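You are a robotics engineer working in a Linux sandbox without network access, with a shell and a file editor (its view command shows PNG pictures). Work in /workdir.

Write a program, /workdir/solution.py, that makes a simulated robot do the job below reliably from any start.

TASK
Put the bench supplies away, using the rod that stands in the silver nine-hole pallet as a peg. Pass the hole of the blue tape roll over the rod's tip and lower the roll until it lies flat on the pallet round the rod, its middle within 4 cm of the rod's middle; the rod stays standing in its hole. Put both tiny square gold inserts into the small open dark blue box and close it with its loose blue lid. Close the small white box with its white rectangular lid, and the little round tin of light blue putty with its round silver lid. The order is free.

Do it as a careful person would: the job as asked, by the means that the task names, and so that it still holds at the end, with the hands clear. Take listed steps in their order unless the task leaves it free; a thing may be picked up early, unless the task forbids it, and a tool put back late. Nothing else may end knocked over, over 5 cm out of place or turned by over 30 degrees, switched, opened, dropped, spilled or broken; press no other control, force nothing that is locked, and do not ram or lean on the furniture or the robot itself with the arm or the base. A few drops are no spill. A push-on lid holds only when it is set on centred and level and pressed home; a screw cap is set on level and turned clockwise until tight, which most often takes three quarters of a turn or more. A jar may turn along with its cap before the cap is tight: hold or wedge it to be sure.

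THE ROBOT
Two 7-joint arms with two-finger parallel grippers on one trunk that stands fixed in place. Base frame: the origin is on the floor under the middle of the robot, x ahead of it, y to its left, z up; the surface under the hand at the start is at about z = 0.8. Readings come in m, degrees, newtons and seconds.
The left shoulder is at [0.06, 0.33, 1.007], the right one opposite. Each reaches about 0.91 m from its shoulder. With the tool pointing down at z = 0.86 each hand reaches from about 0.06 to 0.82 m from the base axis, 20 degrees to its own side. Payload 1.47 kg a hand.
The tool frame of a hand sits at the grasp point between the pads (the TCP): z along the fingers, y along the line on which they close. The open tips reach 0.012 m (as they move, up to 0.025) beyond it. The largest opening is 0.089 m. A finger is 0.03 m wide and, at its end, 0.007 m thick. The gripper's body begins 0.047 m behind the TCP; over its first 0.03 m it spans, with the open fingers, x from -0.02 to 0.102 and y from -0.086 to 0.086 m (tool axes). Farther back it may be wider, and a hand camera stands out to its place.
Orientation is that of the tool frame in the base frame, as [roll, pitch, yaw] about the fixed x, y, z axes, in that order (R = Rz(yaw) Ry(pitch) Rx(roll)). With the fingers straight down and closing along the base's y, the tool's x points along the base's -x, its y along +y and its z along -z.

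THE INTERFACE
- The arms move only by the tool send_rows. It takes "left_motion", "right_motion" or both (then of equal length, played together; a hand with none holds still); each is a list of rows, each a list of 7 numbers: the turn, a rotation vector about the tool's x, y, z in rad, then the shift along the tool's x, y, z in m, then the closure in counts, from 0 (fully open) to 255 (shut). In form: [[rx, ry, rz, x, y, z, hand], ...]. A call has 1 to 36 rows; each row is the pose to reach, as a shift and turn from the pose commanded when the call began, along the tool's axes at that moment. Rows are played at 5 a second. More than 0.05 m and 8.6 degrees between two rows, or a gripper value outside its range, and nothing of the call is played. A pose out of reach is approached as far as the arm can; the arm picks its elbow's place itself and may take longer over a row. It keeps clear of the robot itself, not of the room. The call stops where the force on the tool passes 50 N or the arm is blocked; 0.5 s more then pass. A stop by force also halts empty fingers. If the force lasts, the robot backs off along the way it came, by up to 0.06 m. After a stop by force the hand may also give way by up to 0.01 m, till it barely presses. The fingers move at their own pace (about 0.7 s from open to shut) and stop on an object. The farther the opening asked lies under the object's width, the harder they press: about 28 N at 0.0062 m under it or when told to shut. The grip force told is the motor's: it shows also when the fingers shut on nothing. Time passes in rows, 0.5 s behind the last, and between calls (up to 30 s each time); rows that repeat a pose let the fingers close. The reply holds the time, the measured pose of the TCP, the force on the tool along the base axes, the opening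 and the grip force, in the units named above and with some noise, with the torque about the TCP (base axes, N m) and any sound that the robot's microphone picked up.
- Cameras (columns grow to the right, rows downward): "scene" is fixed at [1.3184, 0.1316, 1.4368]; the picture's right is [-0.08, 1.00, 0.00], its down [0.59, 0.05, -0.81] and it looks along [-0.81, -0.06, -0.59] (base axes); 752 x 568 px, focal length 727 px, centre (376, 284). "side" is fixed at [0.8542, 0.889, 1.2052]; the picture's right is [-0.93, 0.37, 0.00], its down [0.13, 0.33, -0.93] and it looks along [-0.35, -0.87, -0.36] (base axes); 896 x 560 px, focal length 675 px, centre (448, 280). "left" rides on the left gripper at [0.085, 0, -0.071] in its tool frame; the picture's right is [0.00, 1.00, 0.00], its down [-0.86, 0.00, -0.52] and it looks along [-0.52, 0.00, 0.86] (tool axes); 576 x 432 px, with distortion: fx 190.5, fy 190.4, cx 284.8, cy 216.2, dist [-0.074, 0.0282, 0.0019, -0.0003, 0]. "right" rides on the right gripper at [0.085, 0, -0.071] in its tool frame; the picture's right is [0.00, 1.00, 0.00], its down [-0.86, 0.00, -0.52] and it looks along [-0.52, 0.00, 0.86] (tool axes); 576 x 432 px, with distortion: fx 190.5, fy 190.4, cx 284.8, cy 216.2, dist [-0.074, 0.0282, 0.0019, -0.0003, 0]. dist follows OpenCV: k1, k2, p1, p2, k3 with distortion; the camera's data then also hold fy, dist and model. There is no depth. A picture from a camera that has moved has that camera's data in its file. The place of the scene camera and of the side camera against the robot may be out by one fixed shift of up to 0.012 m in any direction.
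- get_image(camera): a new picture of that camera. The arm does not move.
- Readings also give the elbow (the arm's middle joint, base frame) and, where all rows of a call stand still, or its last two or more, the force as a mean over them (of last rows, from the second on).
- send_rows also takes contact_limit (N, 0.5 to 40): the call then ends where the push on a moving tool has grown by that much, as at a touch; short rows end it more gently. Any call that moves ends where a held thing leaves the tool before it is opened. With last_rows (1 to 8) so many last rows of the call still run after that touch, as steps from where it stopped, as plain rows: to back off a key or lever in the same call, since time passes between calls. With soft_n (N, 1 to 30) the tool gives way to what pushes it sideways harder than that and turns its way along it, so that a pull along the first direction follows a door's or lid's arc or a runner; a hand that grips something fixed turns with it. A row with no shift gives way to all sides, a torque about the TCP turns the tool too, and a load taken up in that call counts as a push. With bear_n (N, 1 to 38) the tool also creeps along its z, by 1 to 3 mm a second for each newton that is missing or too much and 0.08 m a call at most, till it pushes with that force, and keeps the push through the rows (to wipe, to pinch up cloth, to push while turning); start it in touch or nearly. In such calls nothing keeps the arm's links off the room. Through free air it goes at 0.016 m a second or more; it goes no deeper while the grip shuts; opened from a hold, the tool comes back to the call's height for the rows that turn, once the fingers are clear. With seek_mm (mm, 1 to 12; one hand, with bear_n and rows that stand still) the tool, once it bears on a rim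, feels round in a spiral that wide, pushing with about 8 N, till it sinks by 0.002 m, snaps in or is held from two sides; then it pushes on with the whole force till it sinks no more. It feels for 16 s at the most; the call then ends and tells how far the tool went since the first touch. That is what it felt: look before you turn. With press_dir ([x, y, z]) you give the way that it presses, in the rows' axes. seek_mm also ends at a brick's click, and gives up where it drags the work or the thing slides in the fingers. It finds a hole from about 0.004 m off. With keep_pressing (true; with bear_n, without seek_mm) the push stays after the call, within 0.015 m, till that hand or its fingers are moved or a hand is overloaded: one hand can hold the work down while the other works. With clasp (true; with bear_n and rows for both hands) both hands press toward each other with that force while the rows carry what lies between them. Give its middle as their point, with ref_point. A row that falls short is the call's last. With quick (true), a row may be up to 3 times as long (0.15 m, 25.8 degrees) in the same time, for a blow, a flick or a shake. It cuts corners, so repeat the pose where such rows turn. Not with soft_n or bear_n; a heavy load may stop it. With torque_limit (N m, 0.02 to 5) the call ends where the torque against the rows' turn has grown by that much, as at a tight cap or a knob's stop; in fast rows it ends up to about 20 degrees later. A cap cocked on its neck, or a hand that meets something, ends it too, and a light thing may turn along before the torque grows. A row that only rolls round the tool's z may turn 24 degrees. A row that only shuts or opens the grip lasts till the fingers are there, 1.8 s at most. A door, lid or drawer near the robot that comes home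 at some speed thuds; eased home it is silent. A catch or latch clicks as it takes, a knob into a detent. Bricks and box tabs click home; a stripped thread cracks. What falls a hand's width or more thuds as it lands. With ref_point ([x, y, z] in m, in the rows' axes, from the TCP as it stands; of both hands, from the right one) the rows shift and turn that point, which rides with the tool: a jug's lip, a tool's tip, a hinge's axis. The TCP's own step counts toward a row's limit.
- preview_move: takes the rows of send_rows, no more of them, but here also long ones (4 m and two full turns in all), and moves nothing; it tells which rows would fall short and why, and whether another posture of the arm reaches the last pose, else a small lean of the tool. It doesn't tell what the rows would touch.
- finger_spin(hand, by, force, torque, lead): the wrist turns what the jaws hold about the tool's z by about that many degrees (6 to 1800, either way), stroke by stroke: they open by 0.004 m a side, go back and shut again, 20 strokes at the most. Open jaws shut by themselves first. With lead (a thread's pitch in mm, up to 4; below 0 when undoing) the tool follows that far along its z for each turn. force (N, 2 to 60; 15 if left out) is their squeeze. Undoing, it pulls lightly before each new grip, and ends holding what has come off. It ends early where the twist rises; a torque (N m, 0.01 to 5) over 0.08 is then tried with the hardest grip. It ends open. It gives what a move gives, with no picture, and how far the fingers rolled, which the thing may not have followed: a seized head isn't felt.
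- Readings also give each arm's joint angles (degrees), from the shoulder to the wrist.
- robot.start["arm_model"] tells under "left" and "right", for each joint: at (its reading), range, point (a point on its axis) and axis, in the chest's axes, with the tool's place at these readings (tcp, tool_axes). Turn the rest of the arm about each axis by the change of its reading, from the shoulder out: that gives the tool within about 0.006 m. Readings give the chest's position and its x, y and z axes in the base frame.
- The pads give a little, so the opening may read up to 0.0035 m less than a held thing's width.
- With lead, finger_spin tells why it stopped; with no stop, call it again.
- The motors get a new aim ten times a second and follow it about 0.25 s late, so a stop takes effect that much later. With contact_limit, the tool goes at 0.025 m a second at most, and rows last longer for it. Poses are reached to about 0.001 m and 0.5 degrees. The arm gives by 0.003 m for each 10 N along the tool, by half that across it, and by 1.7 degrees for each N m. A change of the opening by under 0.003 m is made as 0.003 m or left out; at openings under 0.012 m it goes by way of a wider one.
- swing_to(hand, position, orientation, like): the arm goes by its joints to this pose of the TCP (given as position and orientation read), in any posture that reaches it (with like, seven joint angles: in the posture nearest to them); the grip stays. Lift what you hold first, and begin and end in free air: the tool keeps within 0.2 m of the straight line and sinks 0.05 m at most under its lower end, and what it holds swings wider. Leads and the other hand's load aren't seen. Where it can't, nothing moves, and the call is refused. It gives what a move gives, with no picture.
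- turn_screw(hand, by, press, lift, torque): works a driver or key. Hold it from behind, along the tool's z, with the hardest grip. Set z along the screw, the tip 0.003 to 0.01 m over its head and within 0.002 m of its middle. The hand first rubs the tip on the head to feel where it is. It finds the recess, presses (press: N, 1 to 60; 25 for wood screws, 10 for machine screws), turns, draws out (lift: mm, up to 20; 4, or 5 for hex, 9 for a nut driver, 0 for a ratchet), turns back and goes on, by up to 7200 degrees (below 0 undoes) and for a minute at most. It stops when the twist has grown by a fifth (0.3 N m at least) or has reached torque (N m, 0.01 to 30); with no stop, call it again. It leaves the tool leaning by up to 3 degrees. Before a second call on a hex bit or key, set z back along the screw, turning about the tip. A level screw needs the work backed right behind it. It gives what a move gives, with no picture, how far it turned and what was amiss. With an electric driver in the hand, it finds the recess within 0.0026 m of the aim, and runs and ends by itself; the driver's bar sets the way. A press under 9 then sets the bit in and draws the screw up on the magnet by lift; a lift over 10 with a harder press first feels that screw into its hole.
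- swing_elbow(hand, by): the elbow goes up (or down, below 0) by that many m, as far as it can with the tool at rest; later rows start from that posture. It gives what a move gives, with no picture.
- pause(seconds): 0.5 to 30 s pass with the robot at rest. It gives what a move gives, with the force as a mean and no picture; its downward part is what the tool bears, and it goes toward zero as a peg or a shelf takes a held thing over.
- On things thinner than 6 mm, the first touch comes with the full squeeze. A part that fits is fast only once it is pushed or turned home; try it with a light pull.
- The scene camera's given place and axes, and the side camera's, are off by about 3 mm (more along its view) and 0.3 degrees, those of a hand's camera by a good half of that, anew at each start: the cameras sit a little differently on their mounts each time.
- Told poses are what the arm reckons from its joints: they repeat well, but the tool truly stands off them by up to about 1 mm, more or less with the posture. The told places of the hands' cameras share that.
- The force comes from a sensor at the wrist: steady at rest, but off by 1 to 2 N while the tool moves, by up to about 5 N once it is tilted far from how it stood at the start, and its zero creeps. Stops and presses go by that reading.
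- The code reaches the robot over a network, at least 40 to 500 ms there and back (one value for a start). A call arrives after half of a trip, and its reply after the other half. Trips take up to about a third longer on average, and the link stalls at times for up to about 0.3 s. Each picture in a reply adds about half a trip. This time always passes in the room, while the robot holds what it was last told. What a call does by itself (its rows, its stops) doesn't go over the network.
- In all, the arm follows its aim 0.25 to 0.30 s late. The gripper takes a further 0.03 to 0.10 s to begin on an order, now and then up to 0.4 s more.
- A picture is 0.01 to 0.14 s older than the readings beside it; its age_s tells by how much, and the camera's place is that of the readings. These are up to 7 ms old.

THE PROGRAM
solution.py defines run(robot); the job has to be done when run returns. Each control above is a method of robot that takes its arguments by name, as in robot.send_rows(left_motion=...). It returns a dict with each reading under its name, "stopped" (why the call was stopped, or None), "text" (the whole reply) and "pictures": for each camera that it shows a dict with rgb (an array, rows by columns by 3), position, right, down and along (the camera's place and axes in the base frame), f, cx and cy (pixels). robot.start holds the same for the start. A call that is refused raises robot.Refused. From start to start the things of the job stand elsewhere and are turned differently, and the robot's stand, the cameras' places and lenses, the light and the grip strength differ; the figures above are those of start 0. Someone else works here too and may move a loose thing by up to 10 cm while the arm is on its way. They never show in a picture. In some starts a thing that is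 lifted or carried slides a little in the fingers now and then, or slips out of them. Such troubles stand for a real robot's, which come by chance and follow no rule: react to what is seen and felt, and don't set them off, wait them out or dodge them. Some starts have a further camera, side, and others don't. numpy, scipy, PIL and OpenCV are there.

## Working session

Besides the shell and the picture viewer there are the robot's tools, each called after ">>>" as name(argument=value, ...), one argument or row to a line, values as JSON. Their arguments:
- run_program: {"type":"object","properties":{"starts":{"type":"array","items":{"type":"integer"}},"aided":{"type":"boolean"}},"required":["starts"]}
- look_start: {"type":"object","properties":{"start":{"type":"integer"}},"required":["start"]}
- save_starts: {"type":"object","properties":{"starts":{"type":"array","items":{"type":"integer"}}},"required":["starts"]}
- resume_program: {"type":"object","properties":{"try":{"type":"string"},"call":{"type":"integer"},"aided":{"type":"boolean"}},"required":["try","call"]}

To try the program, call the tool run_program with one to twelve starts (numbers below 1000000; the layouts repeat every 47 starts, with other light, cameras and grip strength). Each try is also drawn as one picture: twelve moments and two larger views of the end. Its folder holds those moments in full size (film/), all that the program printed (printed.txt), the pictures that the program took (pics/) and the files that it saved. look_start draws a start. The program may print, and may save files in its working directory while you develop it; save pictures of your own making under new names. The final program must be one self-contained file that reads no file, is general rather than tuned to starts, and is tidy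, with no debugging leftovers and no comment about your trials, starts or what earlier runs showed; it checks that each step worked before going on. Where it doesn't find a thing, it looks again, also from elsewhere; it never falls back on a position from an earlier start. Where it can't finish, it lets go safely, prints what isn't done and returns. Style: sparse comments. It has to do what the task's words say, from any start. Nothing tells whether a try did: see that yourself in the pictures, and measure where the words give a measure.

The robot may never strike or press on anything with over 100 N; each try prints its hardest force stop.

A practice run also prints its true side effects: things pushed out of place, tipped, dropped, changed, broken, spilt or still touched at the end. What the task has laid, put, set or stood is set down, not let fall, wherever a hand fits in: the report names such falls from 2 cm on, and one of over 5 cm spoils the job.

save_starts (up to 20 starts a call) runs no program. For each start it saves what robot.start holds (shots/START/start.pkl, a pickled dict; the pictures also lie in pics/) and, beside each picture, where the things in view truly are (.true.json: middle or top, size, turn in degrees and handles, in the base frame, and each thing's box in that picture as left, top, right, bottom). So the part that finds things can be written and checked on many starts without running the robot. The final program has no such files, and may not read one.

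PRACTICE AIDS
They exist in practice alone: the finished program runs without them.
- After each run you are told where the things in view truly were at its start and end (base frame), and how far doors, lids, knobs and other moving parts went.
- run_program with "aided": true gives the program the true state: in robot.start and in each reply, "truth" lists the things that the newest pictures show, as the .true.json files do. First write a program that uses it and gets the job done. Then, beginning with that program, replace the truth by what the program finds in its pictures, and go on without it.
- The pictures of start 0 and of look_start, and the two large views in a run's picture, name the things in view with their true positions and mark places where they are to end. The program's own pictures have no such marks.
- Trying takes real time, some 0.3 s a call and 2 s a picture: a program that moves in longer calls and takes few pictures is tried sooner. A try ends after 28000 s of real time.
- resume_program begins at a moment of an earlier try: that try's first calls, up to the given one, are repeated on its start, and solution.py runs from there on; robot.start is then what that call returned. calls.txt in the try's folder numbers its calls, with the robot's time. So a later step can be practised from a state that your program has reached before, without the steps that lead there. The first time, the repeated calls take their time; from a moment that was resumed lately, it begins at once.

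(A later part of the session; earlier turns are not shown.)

View /workdir/v/e037a.png

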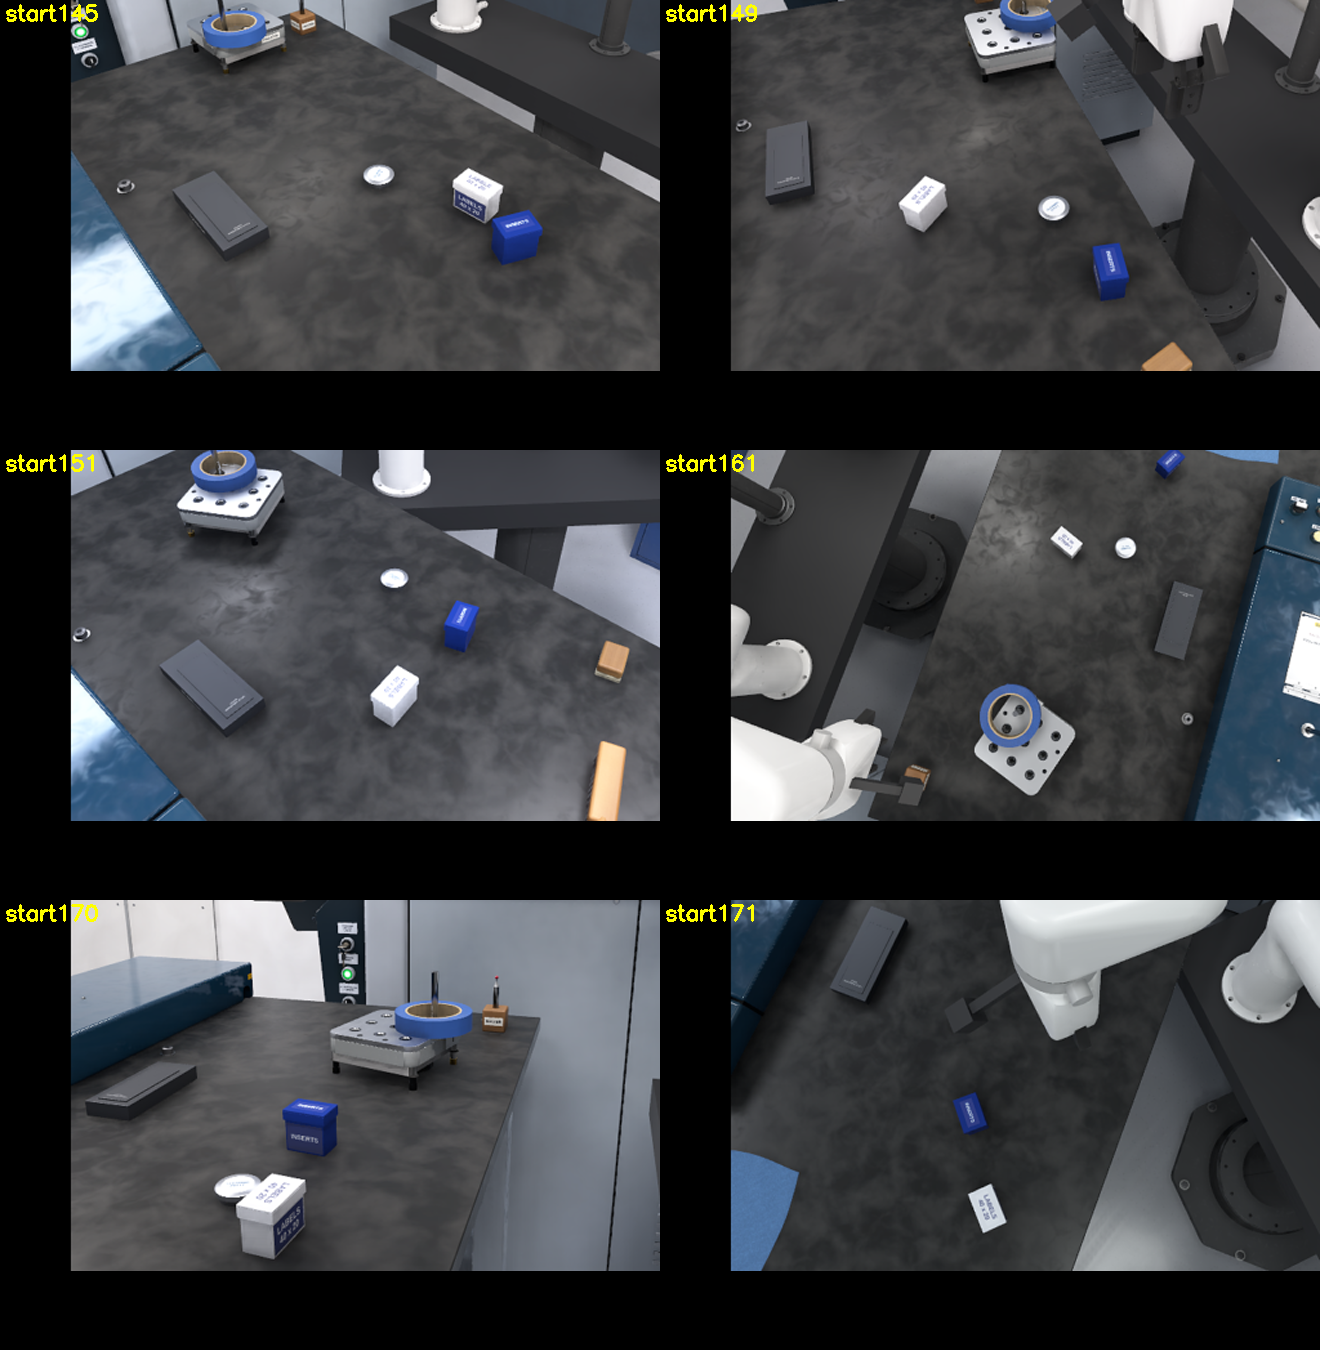

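View /workdir/v/e037b.png

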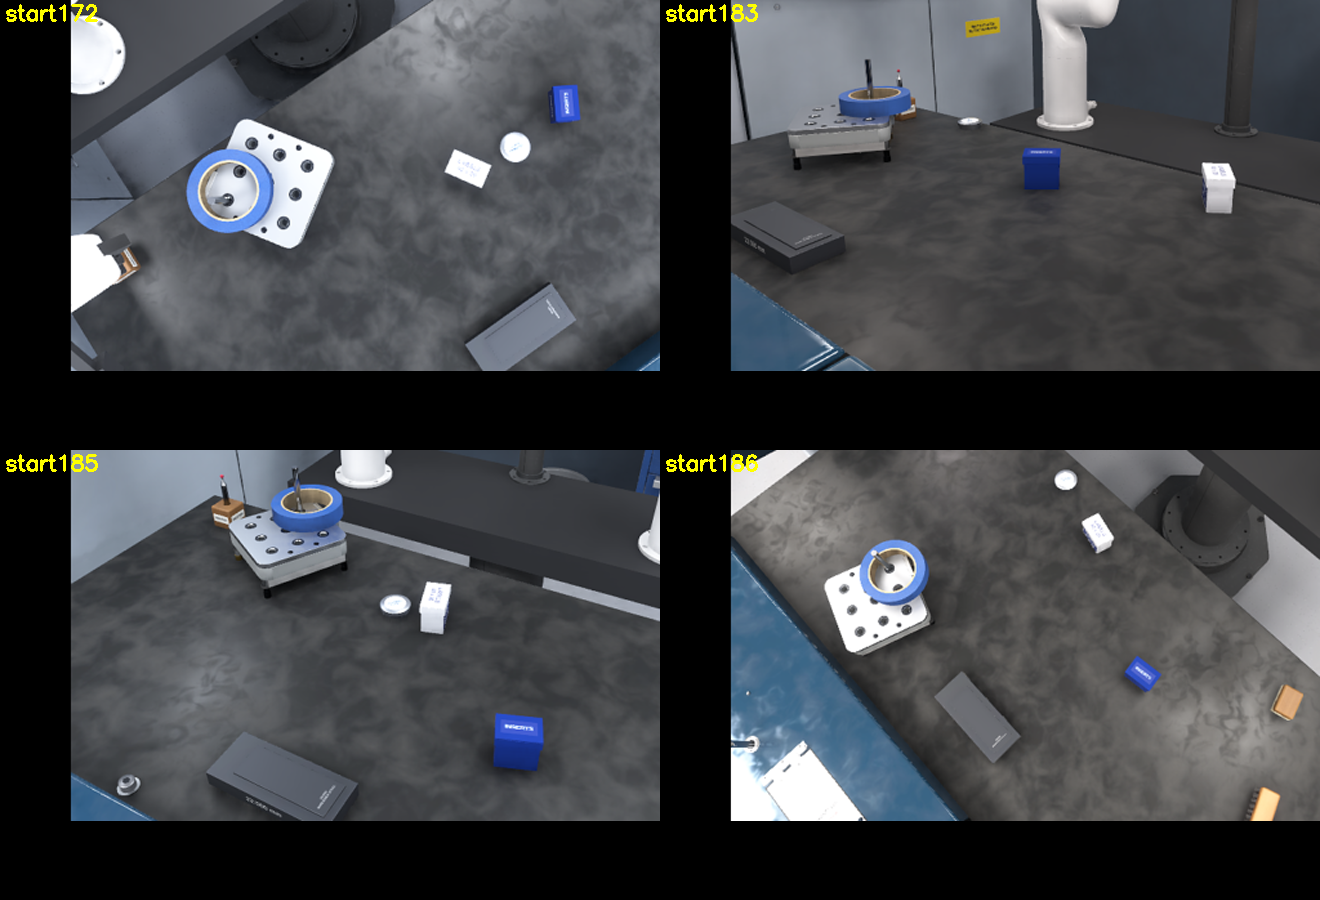

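>>> run_program(
  starts=[188,189,191,193,195,197,200,202,205,207,211,214],
)

```text
start 188: the program did not end by itself; ended at 58 s after 40 calls; force stops 0; side effects: none; picture: runs/038_start188/film.png
truly, at the start (base frame, m): masking tape middle [0.782, -0.158, 0.812], turned -160.0 degrees; aluminium rod pallet middle [0.551, -0.108, 0.833], turned 166.0 degrees; square carbide insert middle [0.691, 0.277, 0.802], turned 114.0 degrees; insert box middle [0.628, 0.28, 0.823], turned 75.0 degrees; square carbide insert middle [0.825, 0.373, 0.802], turned -95.0 degrees; label box middle [0.602, 0.212, 0.822], turned 94.0 degrees; putty tin middle [0.545, 0.116, 0.806], turned 30.0 degrees; carbide rod blank middle [0.597, -0.076, 0.894], turned 166.0 degrees; putty tin lid middle [0.47, 0.073, 0.803], turned 180.0 degrees; insert box lid middle [0.47, 0.333, 0.806], turned -180.0 degrees; label box lid middle [0.47, 0.203, 0.806], turned -180.0 degrees; ruby tipped master pin middle [0.48, -0.38, 0.852], turned -180.0 degrees; master pin stand middle [0.48, -0.38, 0.82], turned -180.0 degrees; felt oiling block middle [0.49, 0.5, 0.812], turned -165.0 degrees
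truly, at the end (base frame, m): masking tape middle [0.782, -0.158, 0.812], turned -160.0 degrees; aluminium rod pallet middle [0.551, -0.108, 0.833], turned 166.0 degrees; square carbide insert middle [0.691, 0.277, 0.802], turned 114.0 degrees; insert box middle [0.628, 0.28, 0.823], turned 75.0 degrees; square carbide insert middle [0.825, 0.373, 0.802], turned -95.0 degrees; label box middle [0.602, 0.212, 0.822], turned 94.0 degrees; putty tin middle [0.545, 0.116, 0.806], turned 30.0 degrees; label box lid middle [0.47, 0.203, 0.806], turned -180.0 degrees; insert box lid middle [0.47, 0.333, 0.806], turned -180.0 degrees; putty tin lid middle [0.47, 0.073, 0.803], turned 180.0 degrees; ruby tipped master pin middle [0.48, -0.38, 0.852], turned -180.0 degrees; felt oiling block middle [0.49, 0.5, 0.812], turned -165.0 degrees; machine hatch door middle [0.49, -0.545, 1.366], slid to 0.0 (shut 0.0, open 0.37); master pin stand middle [0.48, -0.38, 0.82], turned -180.0 degrees; carbide rod blank middle [0.597, -0.076, 0.894], turned 166.0 degrees; chuck jaw middle [0.45, -0.707, 1.145], slid to -0.0 (shut 0.0, open 0.003)
truly, parts that move: machine hatch door slides from 0 (shut) to 370 (open) mm: 0 at the start, 0 to 0 on the way, 0 at the end; chuck jaw slides from 0 (shut) to 3 (open) mm: -0 at the start, -0 to -0 on the way, -0 at the end; measuring spindle turns from 0 (shut) to 360 (open) degrees: 0 at the start, 0 to 0 on the way, 0 at the end

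start 189: the program ran to its end; ended at 1016 s after 566 calls; force stops 0; side effects: none; picture: runs/038_start189/film.png
truly, at the start (base frame, m): masking tape middle [0.679, 0.055, 0.812], turned -129.0 degrees; aluminium rod pallet middle [0.432, -0.284, 0.833], turned -155.0 degrees; square carbide insert middle [0.732, 0.274, 0.802], turned -29.0 degrees; insert box middle [0.496, 0.148, 0.823], turned 17.0 degrees; square carbide insert middle [0.547, 0.108, 0.802], turned 123.0 degrees; label box middle [0.675, 0.173, 0.822], turned -107.0 degrees; putty tin middle [0.511, -0.079, 0.806], turned 80.0 degrees; insert box lid middle [0.42, 0.296, 0.806], turned 180.0 degrees; carbide rod blank middle [0.448, -0.23, 0.894], turned -155.0 degrees; label box lid middle [0.42, 0.166, 0.806], turned 180.0 degrees; putty tin lid middle [0.42, 0.036, 0.803], turned 180.0 degrees; felt oiling block middle [0.44, 0.45, 0.812], turned -165.0 degrees; rubber stamp middle [0.45, 0.6, 0.839], turned -100.0 degrees
truly, at the end (base frame, m): masking tape middle [0.437, -0.237, 0.877], turned -129.0 degrees; aluminium rod pallet middle [0.432, -0.284, 0.833], turned -155.0 degrees; square carbide insert middle [0.496, 0.146, 0.804], turned 15.0 degrees; insert box middle [0.497, 0.146, 0.823], turned 15.0 degrees; label box middle [0.676, 0.172, 0.822], turned -107.0 degrees; putty tin middle [0.512, -0.078, 0.806], turned 82.0 degrees; carbide rod blank middle [0.448, -0.23, 0.894], turned -155.0 degrees; ruby tipped master pin middle [0.43, -0.43, 0.852], turned 180.0 degrees; master pin stand middle [0.43, -0.43, 0.82], turned 180.0 degrees; felt oiling block middle [0.44, 0.45, 0.812], turned -165.0 degrees; machine hatch door middle [0.44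, -0.596, 1.366], slid to 0.0 (shut 0.0, open 0.37); insert box lid middle [0.472, 0.141, 0.817], turned 14.0 degrees; rubber stamp middle [0.45, 0.6, 0.839], turned -100.0 degrees; label box lid middle [0.676, 0.172, 0.84], turned -107.0 degrees; putty tin lid middle [0.512, -0.078, 0.81], turned 155.0 degrees; bench brush middle [0.667, 0.547, 0.822], turned -160.0 degrees
truly, parts that move: machine hatch door slides from 0 (shut) to 370 (open) mm: 0 at the start, 0 to 0 on the way, 0 at the end; ink pad lid turns from 0 (shut) to 180 (open) degrees: 180 at the start, 180 to 180 on the way, 180 at the end; station power selector turns from 0 (shut) to 60 (open) degrees: 60 at the start, 60 to 60 on the way, 60 at the end; demag button slides from 0 (shut) to 4 (open) mm: -0 at the start, -0 to -0 on the way, -0 at the end
second insert: the second insert is not between the fingers
blue lid: it slipped from the fingers
blue lid: the blue lid is not to be seen
blue lid: the blue lid was not found
blue lid: the blue lid was not found
blue lid: the blue lid was not found
blue lid: the blue lid was not found
blue lid: the blue lid was not found
blue lid: the blue lid was not found
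blue lid: the blue lid is not to be seen
blue lid: the blue lid was not found
blue lid: the blue lid was not found
blue lid: the blue lid was not found
Not done: blue lid

start 191: the program ran to its end; ended at 350 s after 186 calls; force stops 0; side effects: none; picture: runs/038_start191/film.png
truly, at the start (base frame, m): masking tape middle [0.661, 0.157, 0.812], turned -117.0 degrees; aluminium rod pallet middle [0.483, -0.135, 0.833], turned -78.0 degrees; square carbide insert middle [0.576, 0.364, 0.802], turned -94.0 degrees; insert box middle [0.469, 0.395, 0.823], turned -103.0 degrees; square carbide insert middle [0.697, 0.327, 0.802], turned 122.0 degrees; label box middle [0.431, 0.333, 0.822], turned 68.0 degrees; putty tin middle [0.618, 0.027, 0.806], turned -4.0 degrees; machine hatch door middle [0.39, -0.546, 1.366], slid to 0.0 (shut 0.0, open 0.37); ruby tipped master pin middle [0.38, -0.38, 0.852], turned 180.0 degrees; chuck jaw middle [0.35, -0.707, 1.145], slid to -0.0 (shut 0.0, open 0.003); measuring spindle middle [0.35, -0.72, 1.124], turned to 0.0 degrees (shut 0.0, open 360.0); master pin stand middle [0.38, -0.38, 0.82], turned 180.0 degrees; insert box lid middle [0.37, 0.427, 0.806], turned 180.0 degrees; felt oiling block middle [0.39, 0.5, 0.812], turned -165.0 degrees; label box lid middle [0.37, 0.297, 0.806], turned 180.0 degrees; carbide rod blank middle [0.434, -0.107, 0.894], turned -78.0 degrees
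truly, at the end (base frame, m): masking tape middle [0.43, -0.124, 0.877], turned -78.0 degrees; aluminium rod pallet middle [0.483, -0.135, 0.833], turned -78.0 degrees; square carbide insert middle [0.469, 0.395, 0.804], turned -78.0 degrees; insert box middle [0.468, 0.394, 0.823], turned -103.0 degrees; square carbide insert middle [0.455, 0.39, 0.804], turned 85.0 degrees; label box middle [0.432, 0.333, 0.822], turned 67.0 degrees; putty tin middle [0.619, 0.026, 0.806], turned -4.0 degrees; label box lid middle [0.432, 0.333, 0.84], turned -113.0 degrees; ruby tipped master pin middle [0.38, -0.38, 0.852], turned 180.0 degrees; insert box lid middle [0.468, 0.394, 0.843], turned -103.0 degrees; machine hatch door middle [0.39, -0.546, 1.366], slid to 0.0 (shut 0.0, open 0.37); master pin stand middle [0.38, -0.38, 0.82], turned 180.0 degrees; carbide rod blank middle [0.434, -0.107, 0.894], turned -78.0 degrees; felt oiling block middle [0.39, 0.5, 0.812], turned -165.0 degrees; chuck jaw middle [0.35, -0.707, 1.145], slid to -0.0 (shut 0.0, open 0.003); measuring spindle middle [0.35, -0.72, 1.124], turned to 0.0 degrees (shut 0.0, open 360.0)
truly, parts that move: machine hatch door slides from 0 (shut) to 370 (open) mm: 0 at the start, 0 to 0 on the way, 0 at the end; chuck jaw slides from 0 (shut) to 3 (open) mm: -0 at the start, -0 to -0 on the way, -0 at the end; measuring spindle turns from 0 (shut) to 360 (open) degrees: 0 at the start, 0 to 0 on the way, 0 at the end; station power selector turns from 0 (shut) to 60 (open) degrees: 60 at the start, 60 to 60 on the way, 60 at the end
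All is put away.

start 193: the program ran to its end; ended at 353 s after 182 calls; force stops 0; side effects: none; picture: runs/038_start193/film.png
truly, at the start (base frame, m): masking tape middle [0.753, -0.134, 0.812], turned 111.0 degrees; aluminium rod pallet middle [0.567, -0.152, 0.833], turned 15.0 degrees; square carbide insert middle [0.58, 0.188, 0.802], turned 74.0 degrees; insert box middle [0.516, 0.192, 0.823], turned -9.0 degrees; square carbide insert middle [0.568, 0.225, 0.802], turned -24.0 degrees; label box middle [0.696, 0.297, 0.822], turned 170.0 degrees; putty tin middle [0.513, 0.016, 0.806], turned -168.0 degrees; machine hatch door middle [0.44, -0.595, 1.366], slid to 0.0 (shut 0.0, open 0.37); chuck jaw middle [0.4, -0.757, 1.145], slid to -0.0 (shut 0.0, open 0.003); measuring spindle middle [0.4, -0.77, 1.124], turned to 0.0 degrees (shut 0.0, open 360.0); insert box lid middle [0.42, 0.331, 0.806], turned -180.0 degrees; label box lid middle [0.42, 0.201, 0.806], turned -180.0 degrees; felt oiling block middle [0.44, 0.45, 0.812], turned -165.0 degrees; ruby tipped master pin middle [0.43, -0.43, 0.852], turned -180.0 degrees; master pin stand middle [0.43, -0.43, 0.82], turned -180.0 degrees; putty tin lid middle [0.42, 0.071, 0.803], turned 180.0 degrees
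truly, at the end (base frame, m): masking tape middle [0.531, -0.188, 0.877], turned 91.0 degrees; aluminium rod pallet middle [0.567, -0.152, 0.833], turned 15.0 degrees; square carbide insert middle [0.515, 0.192, 0.804], turned 83.0 degrees; insert box middle [0.517, 0.191, 0.823], turned -9.0 degrees; square carbide insert middle [0.524, 0.191, 0.808], turned -7.0 degrees; label box middle [0.698, 0.297, 0.822], turned 169.0 degrees; putty tin middle [0.516, 0.014, 0.806], turned -165.0 degrees; carbide rod blank middle [0.542, -0.202, 0.894], turned 15.0 degrees; ruby tipped master pin middle [0.43, -0.43, 0.852], turned -180.0 degrees; master pin stand middle [0.43, -0.43, 0.82], turned -180.0 degrees; insert box lid middle [0.517, 0.191, 0.843], turned 171.0 degrees; machine hatch door middle [0.44, -0.595, 1.366], slid to 0.0 (shut 0.0, open 0.37); felt oiling block middle [0.44, 0.45, 0.812], turned -165.0 degrees; label box lid middle [0.698, 0.297, 0.84], turned 169.0 degrees; rubber stamp middle [0.45, 0.6, 0.839], turned -100.0 degrees; chuck jaw middle [0.4, -0.757, 1.145], slid to -0.0 (shut 0.0, open 0.003)
truly, parts that move: machine hatch door slides from 0 (shut) to 370 (open) mm: 0 at the start, 0 to 0 on the way, 0 at the end; chuck jaw slides from 0 (shut) to 3 (open) mm: -0 at the start, -0 to -0 on the way, -0 at the end; measuring spindle turns from 0 (shut) to 360 (open) degrees: 0 at the start, 0 to 0 on the way, 0 at the end
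All is put away.

start 195: the program ran to its end; ended at 390 s after 187 calls; force stops 0; side effects: none; picture: runs/038_start195/film.png
truly, at the start (base frame, m): masking tape middle [0.615, 0.003, 0.812], turned 7.0 degrees; aluminium rod pallet middle [0.527, -0.267, 0.833], turned -165.0 degrees; square carbide insert middle [0.777, 0.184, 0.802], turned 14.0 degrees; insert box middle [0.644, 0.225, 0.823], turned 121.0 degrees; square carbide insert middle [0.504, 0.087, 0.802], turned 89.0 degrees; label box middle [0.475, 0.265, 0.822], turned 6.0 degrees; putty tin middle [0.384, -0.115, 0.806], turned -128.0 degrees; insert box lid middle [0.42, 0.271, 0.806], turned 180.0 degrees; label box lid middle [0.42, 0.141, 0.806], turned 180.0 degrees; carbide rod blank middle [0.552, -0.216, 0.894], turned -165.0 degrees; putty tin lid middle [0.42, 0.011, 0.803], turned 180.0 degrees; felt oiling block middle [0.44, 0.45, 0.812], turned -165.0 degrees
truly, at the end (base frame, m): masking tape middle [0.539, -0.221, 0.877], turned -14.0 degrees; aluminium rod pallet middle [0.527, -0.267, 0.833], turned -165.0 degrees; square carbide insert middle [0.645, 0.227, 0.809], turned -57.0 degrees; insert box middle [0.646, 0.225, 0.823], turned 121.0 degrees; square carbide insert middle [0.641, 0.226, 0.804], turned 107.0 degrees; label box middle [0.476, 0.265, 0.822], turned 6.0 degrees; putty tin middle [0.386, -0.114, 0.806], turned -132.0 degrees; carbide rod blank middle [0.552, -0.216, 0.894], turned -165.0 degrees; label box lid middle [0.476, 0.265, 0.84], turned -174.0 degrees; ruby tipped master pin middle [0.43, -0.43, 0.852], turned 180.0 degrees; master pin stand middle [0.43, -0.43, 0.82], turned 180.0 degrees; machine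 hatch door middle [0.44, -0.596, 1.366], slid to 0.0 (shut 0.0, open 0.37); felt oiling block middle [0.44, 0.45, 0.812], turned -165.0 degrees; insert box lid middle [0.646, 0.225, 0.843], turned 121.0 degrees; putty tin lid middle [0.386, -0.114, 0.81], turned 176.0 degrees; bench brush middle [0.667, 0.547, 0.822], turned -160.0 degrees
truly, parts that move: machine hatch door slides from 0 (shut) to 370 (open) mm: 0 at the start, 0 to 0 on the way, 0 at the end; measuring spindle turns from 0 (shut) to 360 (open) degrees: 0 at the start, 0 to 0 on the way, 0 at the end; station power selector turns from 0 (shut) to 60 (open) degrees: 60 at the start, 60 to 60 on the way, 60 at the end
All is put away.

start 197: the program ran to its end; ended at 438 s after 230 calls; force stops 0; side effects: none; picture: runs/038_start197/film.png
truly, at the start (base frame, m): masking tape middle [0.606, 0.184, 0.812], turned -138.0 degrees; aluminium rod pallet middle [0.526, -0.051, 0.833], turned -2.0 degrees; square carbide insert middle [0.762, 0.318, 0.802], turned -97.0 degrees; insert box middle [0.615, 0.322, 0.823], turned 97.0 degrees; square carbide insert middle [0.497, 0.15, 0.802], turned 38.0 degrees; label box middle [0.397, 0.03, 0.822], turned 129.0 degrees; putty tin middle [0.383, -0.067, 0.806], turned -122.0 degrees; carbide rod blank middle [0.487, -0.091, 0.894], turned -2.0 degrees; label box lid middle [0.37, 0.245, 0.806], turned -180.0 degrees; insert box lid middle [0.37, 0.375, 0.806], turned -180.0 degrees; putty tin lid middle [0.37, 0.115, 0.803], turned 180.0 degrees; felt oiling block middle [0.39, 0.45, 0.812], turned -165.0 degrees; rubber stamp middle [0.4, 0.6, 0.839], turned -100.0 degrees
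truly, at the end (base frame, m): masking tape middle [0.491, -0.076, 0.877], turned 164.0 degrees; aluminium rod pallet middle [0.526, -0.051, 0.833], turned -2.0 degrees; square carbide insert middle [0.626, 0.328, 0.804], turned 2.0 degrees; insert box middle [0.615, 0.324, 0.823], turned 98.0 degrees; square carbide insert middle [0.614, 0.314, 0.808], turned -53.0 degrees; label box middle [0.398, 0.029, 0.822], turned 129.0 degrees; putty tin middle [0.385, -0.069, 0.806], turned -117.0 degrees; ruby tipped master pin middle [0.38, -0.43, 0.852], turned -180.0 degrees; master pin stand middle [0.38, -0.43, 0.82], turned -180.0 degrees; carbide rod blank middle [0.487, -0.091, 0.894], turned -2.0 degrees; machine hatch door middle [0.39, -0.595, 1.366], slid to 0.0 (shut 0.0, open 0.37); felt oiling block middle [0.39, 0.45, 0.812], turned -165.0 degrees; insert box lid middle [0.615, 0.324, 0.843], turned 98.0 degrees; bench brush middle [0.617, 0.547, 0.822], turned -160.0 degrees; rubber stamp middle [0.4, 0.6, 0.839], turned -100.0 degrees; putty tin lid middle [0.385, -0.069, 0.81], turned 160.0 degrees
truly, parts that move: machine hatch door slides from 0 (shut) to 370 (open) mm: 0 at the start, 0 to 0 on the way, 0 at the end; measuring spindle turns from 0 (shut) to 360 (open) degrees: 0 at the start, 0 to 0 on the way, 0 at the end; station power selector turns from 0 (shut) to 60 (open) degrees: 60 at the start, 60 to 60 on the way, 60 at the end; reset button slides from 0 (shut) to 4 (open) mm: -0 at the start, -0 to -0 on the way, -0 at the end
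white lid: it slipped from the fingers
second insert: the second insert is not between the fingers
All is put away.

start 200: the program did not end by itself; ended at 74 s after 40 calls; force stops 0; side effects: none; picture: runs/038_start200/film.png
truly, at the start (base frame, m): masking tape middle [0.66, 0.053, 0.812], turned -33.0 degrees; aluminium rod pallet middle [0.743, -0.311, 0.833], turned -121.0 degrees; square carbide insert middle [0.722, 0.151, 0.802], turned -63.0 degrees; insert box middle [0.598, 0.174, 0.823], turned -173.0 degrees; square carbide insert middle [0.683, 0.333, 0.802], turned -40.0 degrees; label box middle [0.594, 0.348, 0.822], turned 56.0 degrees; putty tin middle [0.571, -0.17, 0.806], turned 170.0 degrees; insert box lid middle [0.42, 0.277, 0.806], turned -180.0 degrees; putty tin lid middle [0.42, 0.017, 0.803], turned 180.0 degrees; label box lid middle [0.42, 0.147, 0.806], turned -180.0 degrees; felt oiling block middle [0.44, 0.45, 0.812], turned -165.0 degrees; ruby tipped master pin middle [0.43, -0.43, 0.852], turned -180.0 degrees; carbide rod blank middle [0.726, -0.257, 0.894], turned -121.0 degrees; master pin stand middle [0.43, -0.43, 0.82], turned -180.0 degrees
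truly, at the end (base frame, m): masking tape middle [0.66, 0.053, 0.812], turned -33.0 degrees; aluminium rod pallet middle [0.743, -0.311, 0.833], turned -121.0 degrees; square carbide insert middle [0.722, 0.151, 0.802], turned -63.0 degrees; insert box middle [0.598, 0.174, 0.823], turned -173.0 degrees; square carbide insert middle [0.683, 0.333, 0.802], turned -40.0 degrees; label box middle [0.594, 0.348, 0.822], turned 56.0 degrees; putty tin middle [0.571, -0.17, 0.806], turned 170.0 degrees; label box lid middle [0.42, 0.147, 0.806], turned -180.0 degrees; insert box lid middle [0.42, 0.277, 0.806], turned -180.0 degrees; putty tin lid middle [0.42, 0.017, 0.803], turned 180.0 degrees; ruby tipped master pin middle [0.43, -0.43, 0.852], turned -180.0 degrees; felt oiling block middle [0.44, 0.45, 0.812], turned -165.0 degrees; master pin stand middle [0.43, -0.43, 0.82], turned -180.0 degrees; machine hatch door middle [0.44, -0.595, 1.366], slid to 0.0 (shut 0.0, open 0.37); carbide rod blank middle [0.726, -0.257, 0.894], turned -121.0 degrees; bench brush middle [0.667, 0.547, 0.822], turned -160.0 degrees
truly, parts that move: machine hatch door slides from 0 (shut) to 370 (open) mm: 0 at the start, 0 to 0 on the way, 0 at the end

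start 202: the program ran to its end; ended at 353 s after 180 calls; force stops 0; side effects: none; picture: runs/038_start202/film.png
truly, at the start (base frame, m): masking tape middle [0.759, 0.076, 0.812], turned 63.0 degrees; aluminium rod pallet middle [0.617, -0.307, 0.833], turned -146.0 degrees; square carbide insert middle [0.846, 0.241, 0.802], turned 65.0 degrees; insert box middle [0.537, 0.317, 0.823], turned -160.0 degrees; square carbide insert middle [0.609, 0.086, 0.802], turned -41.0 degrees; label box middle [0.615, 0.279, 0.822], turned 155.0 degrees; putty tin middle [0.637, 0.011, 0.806], turned 122.0 degrees; putty tin lid middle [0.47, 0.003, 0.803], turned 180.0 degrees; felt oiling block middle [0.49, 0.45, 0.812], turned -165.0 degrees; carbide rod blank middle [0.625, -0.251, 0.894], turned -146.0 degrees; label box lid middle [0.47, 0.133, 0.806], turned 180.0 degrees; insert box lid middle [0.47, 0.263, 0.806], turned 180.0 degrees; rubber stamp middle [0.5, 0.6, 0.839], turned -100.0 degrees; bench brush middle [0.717, 0.547, 0.822], turned -160.0 degrees
truly, at the end (base frame, m): masking tape middle [0.614, -0.261, 0.877], turned 43.0 degrees; aluminium rod pallet middle [0.617, -0.307, 0.833], turned -146.0 degrees; square carbide insert middle [0.535, 0.318, 0.804], turned 105.0 degrees; insert box middle [0.538, 0.319, 0.823], turned -160.0 degrees; square carbide insert middle [0.532, 0.332, 0.804], turned 19.0 degrees; label box middle [0.617, 0.278, 0.822], turned 155.0 degrees; putty tin middle [0.639, 0.01, 0.806], turned 123.0 degrees; ruby tipped master pin middle [0.48, -0.43, 0.852], turned 180.0 degrees; insert box lid middle [0.538, 0.319, 0.843], turned -160.0 degrees; carbide rod blank middle [0.625, -0.251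, 0.894], turned -146.0 degrees; master pin stand middle [0.48, -0.43, 0.82], turned 180.0 degrees; machine hatch door middle [0.49, -0.596, 1.366], slid to 0.0 (shut 0.0, open 0.37); felt oiling block middle [0.49, 0.45, 0.812], turned -165.0 degrees; label box lid middle [0.617, 0.278, 0.84], turned 155.0 degrees; measuring spindle middle [0.45, -0.77, 1.124], turned to 0.0 degrees (shut 0.0, open 360.0)
truly, parts that move: machine hatch door slides from 0 (shut) to 370 (open) mm: 0 at the start, 0 to 0 on the way, 0 at the end; measuring spindle turns from 0 (shut) to 360 (open) degrees: 0 at the start, 0 to 0 on the way, 0 at the end; demagnetiser lid turns from 0 (shut) to 105 (open) degrees: -0 at the start, -0 to -0 on the way, -0 at the end; station power selector turns from 0 (shut) to 60 (open) degrees: 60 at the start, 60 to 60 on the way, 60 at the end; spare key turns from 0 (shut) to 360 (open) degrees: 0 at the start, 0 to 0 on the way, 0 at the end
All is put away.

start 205: the program ran to its end; ended at 580 s after 278 calls; force stops 0; side effects: none; picture: runs/038_start205/film.png
truly, at the start (base frame, m): masking tape middle [0.669, -0.014, 0.812], turned -70.0 degrees; aluminium rod pallet middle [0.694, -0.184, 0.833], turned 0.0 degrees; square carbide insert middle [0.663, 0.117, 0.802], turned 38.0 degrees; insert box middle [0.746, 0.126, 0.823], turned -96.0 degrees; square carbide insert middle [0.834, 0.166, 0.802], turned 56.0 degrees; label box middle [0.596, 0.097, 0.822], turned 107.0 degrees; putty tin middle [0.796, 0.006, 0.806], turned -92.0 degrees; insert box lid middle [0.47, 0.238, 0.806], turned 180.0 degrees; putty tin lid middle [0.47, -0.022, 0.803], turned 180.0 degrees; felt oiling block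 middle [0.49, 0.4, 0.812], turned -165.0 degrees; label box lid middle [0.47, 0.108, 0.806], turned 180.0 degrees; carbide rod blank middle [0.657, -0.226, 0.894], turned 0.0 degrees; rubber stamp middle [0.5, 0.55, 0.839], turned -100.0 degrees
truly, at the end (base frame, m): masking tape middle [0.659, -0.211, 0.877], turned -86.0 degrees; aluminium rod pallet middle [0.694, -0.184, 0.833], turned 0.0 degrees; square carbide insert middle [0.75, 0.116, 0.808], turned -17.0 degrees; insert box middle [0.748, 0.125, 0.823], turned -96.0 degrees; square carbide insert middle [0.738, 0.13, 0.804], turned 21.0 degrees; label box middle [0.601, 0.099, 0.822], turned 107.0 degrees; putty tin middle [0.798, 0.005, 0.806], turned -92.0 degrees; ruby tipped master pin middle [0.48, -0.48, 0.852], turned 180.0 degrees; felt oiling block middle [0.49, 0.4, 0.812], turned -165.0 degrees; carbide rod blank middle [0.657, -0.226, 0.894], turned 0.0 degrees; master pin stand middle [0.48, -0.48, 0.82], turned 180.0 degrees; machine hatch door middle [0.49, -0.646, 1.366], slid to 0.0 (shut 0.0, open 0.37); label box lid middle [0.601, 0.099, 0.84], turned 107.0 degrees; bench brush middle [0.717, 0.497, 0.822], turned -160.0 degrees
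truly, parts that move: machine hatch door slides from 0 (shut) to 370 (open) mm: 0 at the start, 0 to 0 on the way, 0 at the end; station power selector turns from 0 (shut) to 60 (open) degrees: 60 at the start, 60 to 60 on the way, 60 at the end
tin lid: it slipped from the fingers
blue lid: it slipped from the fingers
tape roll: it slipped from the fingers
All is put away.

start 207: the program ran to its end; ended at 611 s after 329 calls; force stops 0; side effects: none; picture: runs/038_start207/film.png
truly, at the start (base frame, m): masking tape middle [0.668, -0.013, 0.812], turned 93.0 degrees; aluminium rod pallet middle [0.591, -0.234, 0.833], turned -61.0 degrees; square carbide insert middle [0.749, 0.133, 0.802], turned 113.0 degrees; insert box middle [0.659, 0.314, 0.823], turned -58.0 degrees; square carbide insert middle [0.714, 0.275, 0.802], turned -114.0 degrees; label box middle [0.561, 0.083, 0.822], turned -129.0 degrees; putty tin middle [0.534, -0.049, 0.806], turned 164.0 degrees; insert box lid middle [0.42, 0.246, 0.806], turned 180.0 degrees; ruby tipped master pin middle [0.43, -0.43, 0.852], turned 180.0 degrees; label box lid middle [0.42, 0.116, 0.806], turned 180.0 degrees; machine hatch door middle [0.44, -0.596, 1.366], slid to 0.0 (shut 0.0, open 0.37); master pin stand middle [0.43, -0.43, 0.82], turned 180.0 degrees; felt oiling block middle [0.44, 0.45, 0.812], turned -165.0 degrees; putty tin lid middle [0.42, -0.014, 0.803], turned 180.0 degrees; carbide rod blank middle [0.536, -0.221, 0.894], turned -61.0 degrees; rubber stamp middle [0.45, 0.6, 0.839], turned -100.0 degrees
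truly, at the end (base frame, m): masking tape middle [0.547, -0.206, 0.877], turned 54.0 degrees; aluminium rod pallet middle [0.591, -0.234, 0.833], turned -61.0 degrees; square carbide insert middle [0.642, 0.31, 0.804], turned 124.0 degrees; insert box middle [0.658, 0.312, 0.823], turned -56.0 degrees; square carbide insert middle [0.656, 0.317, 0.804], turned -172.0 degrees; label box middle [0.561, 0.083, 0.822], turned -129.0 degrees; putty tin middle [0.536, -0.05, 0.806], turned 164.0 degrees; carbide rod blank middle [0.536, -0.221, 0.894], turned -61.0 degrees; ruby tipped master pin middle [0.43, -0.43, 0.852], turned 180.0 degrees; master pin stand middle [0.43, -0.43, 0.82], turned 180.0 degrees; machine hatch door middle [0.44, -0.596, 1.366], slid to 0.0 (shut 0.0, open 0.37); felt oiling block middle [0.44, 0.45, 0.812], turned -165.0 degrees; insert box lid middle [0.658, 0.312, 0.843], turned 124.0 degrees; label box lid middle [0.561, 0.083, 0.84], turned -129.0 degrees; bench brush middle [0.667, 0.547, 0.822], turned -160.0 degrees; putty tin lid middle [0.536, -0.05, 0.81], turned -175.0 degrees
truly, parts that move: machine hatch door slides from 0 (shut) to 370 (open) mm: 0 at the start, 0 to 0 on the way, 0 at the end
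first insert: the first insert is not between the fingers
blue lid: it slipped from the fingers
blue lid: it slipped from the fingers
All is put away.

start 211: the program ran to its end; ended at 326 s after 177 calls; force stops 0; side effects: none; picture: runs/038_start211/film.png
truly, at the start (base frame, m): masking tape middle [0.781, -0.219, 0.812], turned 49.0 degrees; aluminium rod pallet middle [0.725, 0.01, 0.833], turned 91.0 degrees; square carbide insert middle [0.722, 0.108, 0.802], turned -34.0 degrees; insert box middle [0.779, 0.263, 0.823], turned 163.0 degrees; square carbide insert middle [0.859, 0.285, 0.802], turned -102.0 degrees; label box middle [0.54, 0.183, 0.822], turned 106.0 degrees; putty tin middle [0.536, -0.077, 0.806], turned -108.0 degrees; ruby tipped master pin middle [0.48, -0.48, 0.852], turned -180.0 degrees; master pin stand middle [0.48, -0.48, 0.82], turned -180.0 degrees; machine hatch door middle [0.49, -0.645, 1.366], slid to 0.0 (shut 0.0, open 0.37); insert box lid middle [0.47, 0.275, 0.806], turned -180.0 degrees; label box lid middle [0.47, 0.145, 0.806], turned -180.0 degrees; felt oiling block middle [0.49, 0.4, 0.812], turned -165.0 degrees; putty tin lid middle [0.47, 0.015, 0.803], turned 180.0 degrees; rubber stamp middle [0.5, 0.55, 0.839], turned -100.0 degrees
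truly, at the end (base frame, m): masking tape middle [0.752, -0.025, 0.877], turned 50.0 degrees; aluminium rod pallet middle [0.725, 0.01, 0.833], turned 91.0 degrees; square carbide insert middle [0.788, 0.252, 0.804], turned 2.0 degrees; insert box middle [0.787, 0.262, 0.823], turned 163.0 degrees; square carbide insert middle [0.784, 0.272, 0.804], turned -13.0 degrees; label box middle [0.541, 0.183, 0.822], turned 106.0 degrees; putty tin middle [0.536, -0.077, 0.806], turned -108.0 degrees; ruby tipped master pin middle [0.48, -0.48, 0.852], turned -180.0 degrees; felt oiling block middle [0.49, 0.4, 0.812], turned -165.0 degrees; label box lid middle [0.541, 0.183, 0.84], turned 106.0 degrees; master pin stand middle [0.48, -0.48, 0.82], turned -180.0 degrees; rubber stamp middle [0.5, 0.55, 0.839], turned -100.0 degrees; machine hatch door middle [0.49, -0.645, 1.366], slid to 0.0 (shut 0.0, open 0.37); putty tin lid middle [0.536, -0.077, 0.81], turned -176.0 degrees; bench brush middle [0.717, 0.497, 0.822], turned -160.0 degrees
truly, parts that move: machine hatch door slides from 0 (shut) to 370 (open) mm: 0 at the start, 0 to 0 on the way, 0 at the end; station power selector turns from 0 (shut) to 60 (open) degrees: 60 at the start, 60 to 60 on the way, 60 at the end; demagnetiser lid turns from 0 (shut) to 105 (open) degrees: -0 at the start, -0 to -0 on the way, -0 at the end
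All is put away.

start 214: the program ran to its end; ended at 378 s after 189 calls; force stops 0; side effects: none; picture: runs/038_start214/film.png
truly, at the start (base frame, m): masking tape middle [0.683, -0.227, 0.812], turned -56.0 degrees; aluminium rod pallet middle [0.401, -0.32, 0.833], turned -136.0 degrees; square carbide insert middle [0.633, 0.276, 0.802], turned 2.0 degrees; insert box middle [0.506, 0.245, 0.823], turned -164.0 degrees; square carbide insert middle [0.514, 0.075, 0.802], turned 83.0 degrees; label box middle [0.567, -0.041, 0.822], turned 178.0 degrees; putty tin middle [0.356, -0.089, 0.806], turned 167.0 degrees; ruby tipped master pin middle [0.38, -0.48, 0.852], turned 180.0 degrees; insert box lid middle [0.37, 0.225, 0.806], turned 180.0 degrees; master pin stand middle [0.38, -0.48, 0.82], turned 180.0 degrees; label box lid middle [0.37, 0.095, 0.806], turned 180.0 degrees; machine hatch door middle [0.39, -0.646, 1.366], slid to 0.0 (shut 0.0, open 0.37); carbide rod blank middle [0.398, -0.264, 0.894], turned -136.0 degrees; felt oiling block middle [0.39, 0.4, 0.812], turned -165.0 degrees; putty tin lid middle [0.37, -0.035, 0.803], turned 180.0 degrees; bench brush middle [0.617, 0.497, 0.822], turned -160.0 degrees
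truly, at the end (base frame, m): masking tape middle [0.41, -0.275, 0.877], turned 61.0 degrees; aluminium rod pallet middle [0.401, -0.32, 0.833], turned -136.0 degrees; square carbide insert middle [0.519, 0.25, 0.808], turned -145.0 degrees; insert box middle [0.509, 0.246, 0.823], turned -164.0 degrees; square carbide insert middle [0.503, 0.248, 0.804], turned 15.0 degrees; label box middle [0.564, -0.047, 0.822], turned 178.0 degrees; putty tin middle [0.361, -0.18, 0.806], turned 170.0 degrees; carbide rod blank middle [0.398, -0.264, 0.894], turned -136.0 degrees; insert box lid middle [0.509, 0.246, 0.843], turned -164.0 degrees; ruby tipped master pin middle [0.38, -0.48, 0.852], turned 180.0 degrees; felt oiling block middle [0.39, 0.4, 0.812], turned -165.0 degrees; master pin stand middle [0.38, -0.48, 0.82], turned 180.0 degrees; putty tin lid middle [0.361, -0.18, 0.81], turned 101.0 degrees; rubber stamp middle [0.4, 0.55, 0.839], turned -100.0 degrees; machine hatch door middle [0.39, -0.646, 1.366], slid to 0.0 (shut 0.0, open 0.37); bench brush middle [0.617, 0.497, 0.822], turned -160.0 degrees
truly, parts that move: machine hatch door slides from 0 (shut) to 370 (open) mm: 0 at the start, 0 to 0 on the way, 0 at the end; station power selector turns from 0 (shut) to 60 (open) degrees: 60 at the start, 60 to 60 on the way, 60 at the end
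All is put away.
```

```bash
cd /workdir; for s in 188 200; do echo == $s; ls runs/038_start$s runs/038_start$s/pics | head -60; cat runs/038_start$s/printed.txt; cut -c1-200 runs/038_start$s/calls.txt | tail -45; done
```

```text
== 188
runs/038_start188:
calls.txt
film
film.png
pics
printed.txt
solution.py

runs/038_start188/pics:
000_left.json
000_left.png
000_right.json
000_right.png
000_scene.json
000_scene.png
000_side.json
000_side.png
004_scene.json
004_scene.png
005_side.json
005_side.png
007_right.json
007_right.png
009_left.json
009_left.png
013_right.json
013_right.png
016_right.json
016_right.png
020_right.json
020_right.png
024_right.json
024_right.png
030_left.json
030_left.png
033_left.json
033_left.png
037_left.json
037_left.png
040_left.json
040_left.png
044_left.json
044_left.png
048_left.json
048_left.png
1 3.6 s swing_to
2 7.4 s swing_to
3 7.4 s get_image
4 7.5 s get_image
5 8.7 s pause
6 8.7 s get_image
7 9.8 s pause
8 9.9 s get_image
9 16.1 s send_rows
10 17.2 s pause
11 17.3 s get_image
12 18.9 s send_rows
13 20.0 s pause
14 20.0 s get_image
15 23.1 s send_rows
16 24.2 s pause
17 24.3 s get_image
18 28.5 s send_rows
19 29.6 s pause
20 29.6 s get_image
21 31.5 s send_rows
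22 33.1 s swing_to
23 36.3 s send_rows
24 37.4 s pause
25 37.4 s get_image
26 40.1 s send_rows
27 41.2 s pause
28 41.2 s get_image
29 43.1 s send_rows
30 44.1 s pause
31 44.2 s get_image
32 46.8 s send_rows
33 47.9 s pause
34 47.9 s get_image
35 50.8 s send_rows
36 51.9 s pause
37 51.9 s get_image
38 57.0 s send_rows
39 58.0 s pause
40 58.1 s get_image
== 200
runs/038_start200:
calls.txt
film
film.png
pics
printed.txt
solution.py

runs/038_start200/pics:
000_left.json
000_left.png
000_right.json
000_right.png
000_scene.json
000_scene.png
000_side.json
000_side.png
004_scene.json
004_scene.png
005_side.json
005_side.png
007_right.json
007_right.png
009_left.json
009_left.png
013_right.json
013_right.png
016_right.json
016_right.png
020_right.json
020_right.png
024_right.json
024_right.png
030_left.json
030_left.png
034_left.json
034_left.png
038_left.json
038_left.png
042_left.json
042_left.png
046_left.json
046_left.png
050_left.json
050_left.png
1 3.7 s swing_to
2 7.6 s swing_to
3 7.8 s get_image
4 8.2 s get_image
5 9.6 s pause
6 9.8 s get_image
7 11.1 s pause
8 11.3 s get_image
9 18.4 s send_rows
10 19.6 s pause
11 19.9 s get_image
12 22.0 s send_rows
13 23.2 s pause
14 23.4 s get_image
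15 26.7 s send_rows
16 27.9 s pause
17 28.1 s get_image
18 32.7 s send_rows
19 33.9 s pause
20 34.1 s get_image
21 36.0 s send_rows
22 37.8 s swing_to
23 41.4 s send_rows
24 42.6 s pause
25 42.8 s get_image
26 45.8 s send_rows
27 47.0 s pause
28 47.2 s get_image
29 50.0 s send_rows
30 51.2 s pause
31 51.4 s get_image
32 61.2 s send_rows
33 62.4 s pause
34 62.6 s get_image
35 65.9 s send_rows
36 67.1 s pause
37 67.3 s get_image
38 72.7 s send_rows
39 73.9 s pause
40 74.1 s get_image
```

```bash
cd /workdir; wc -l src/*; cat build.py
```

```text
  243 src/arms.py
   65 src/dev.py
  820 src/job.py
  629 src/vision.py
 1757 total
import sys
final='final' in sys.argv
s=''.join(open(f'src/{p}.py').read() for p in ('vision','arms','job'))
if final: s=''.join(l for l in s.splitlines(True) if '# DEV' not in l)
else:
    s+=open('src/dev.py').read()
    for extra in sys.argv[1:]: s+=open(extra).read()
open('solution.py','w').write(s); compile(s,'solution.py','exec'); print(len(s.splitlines()),'lines')
```

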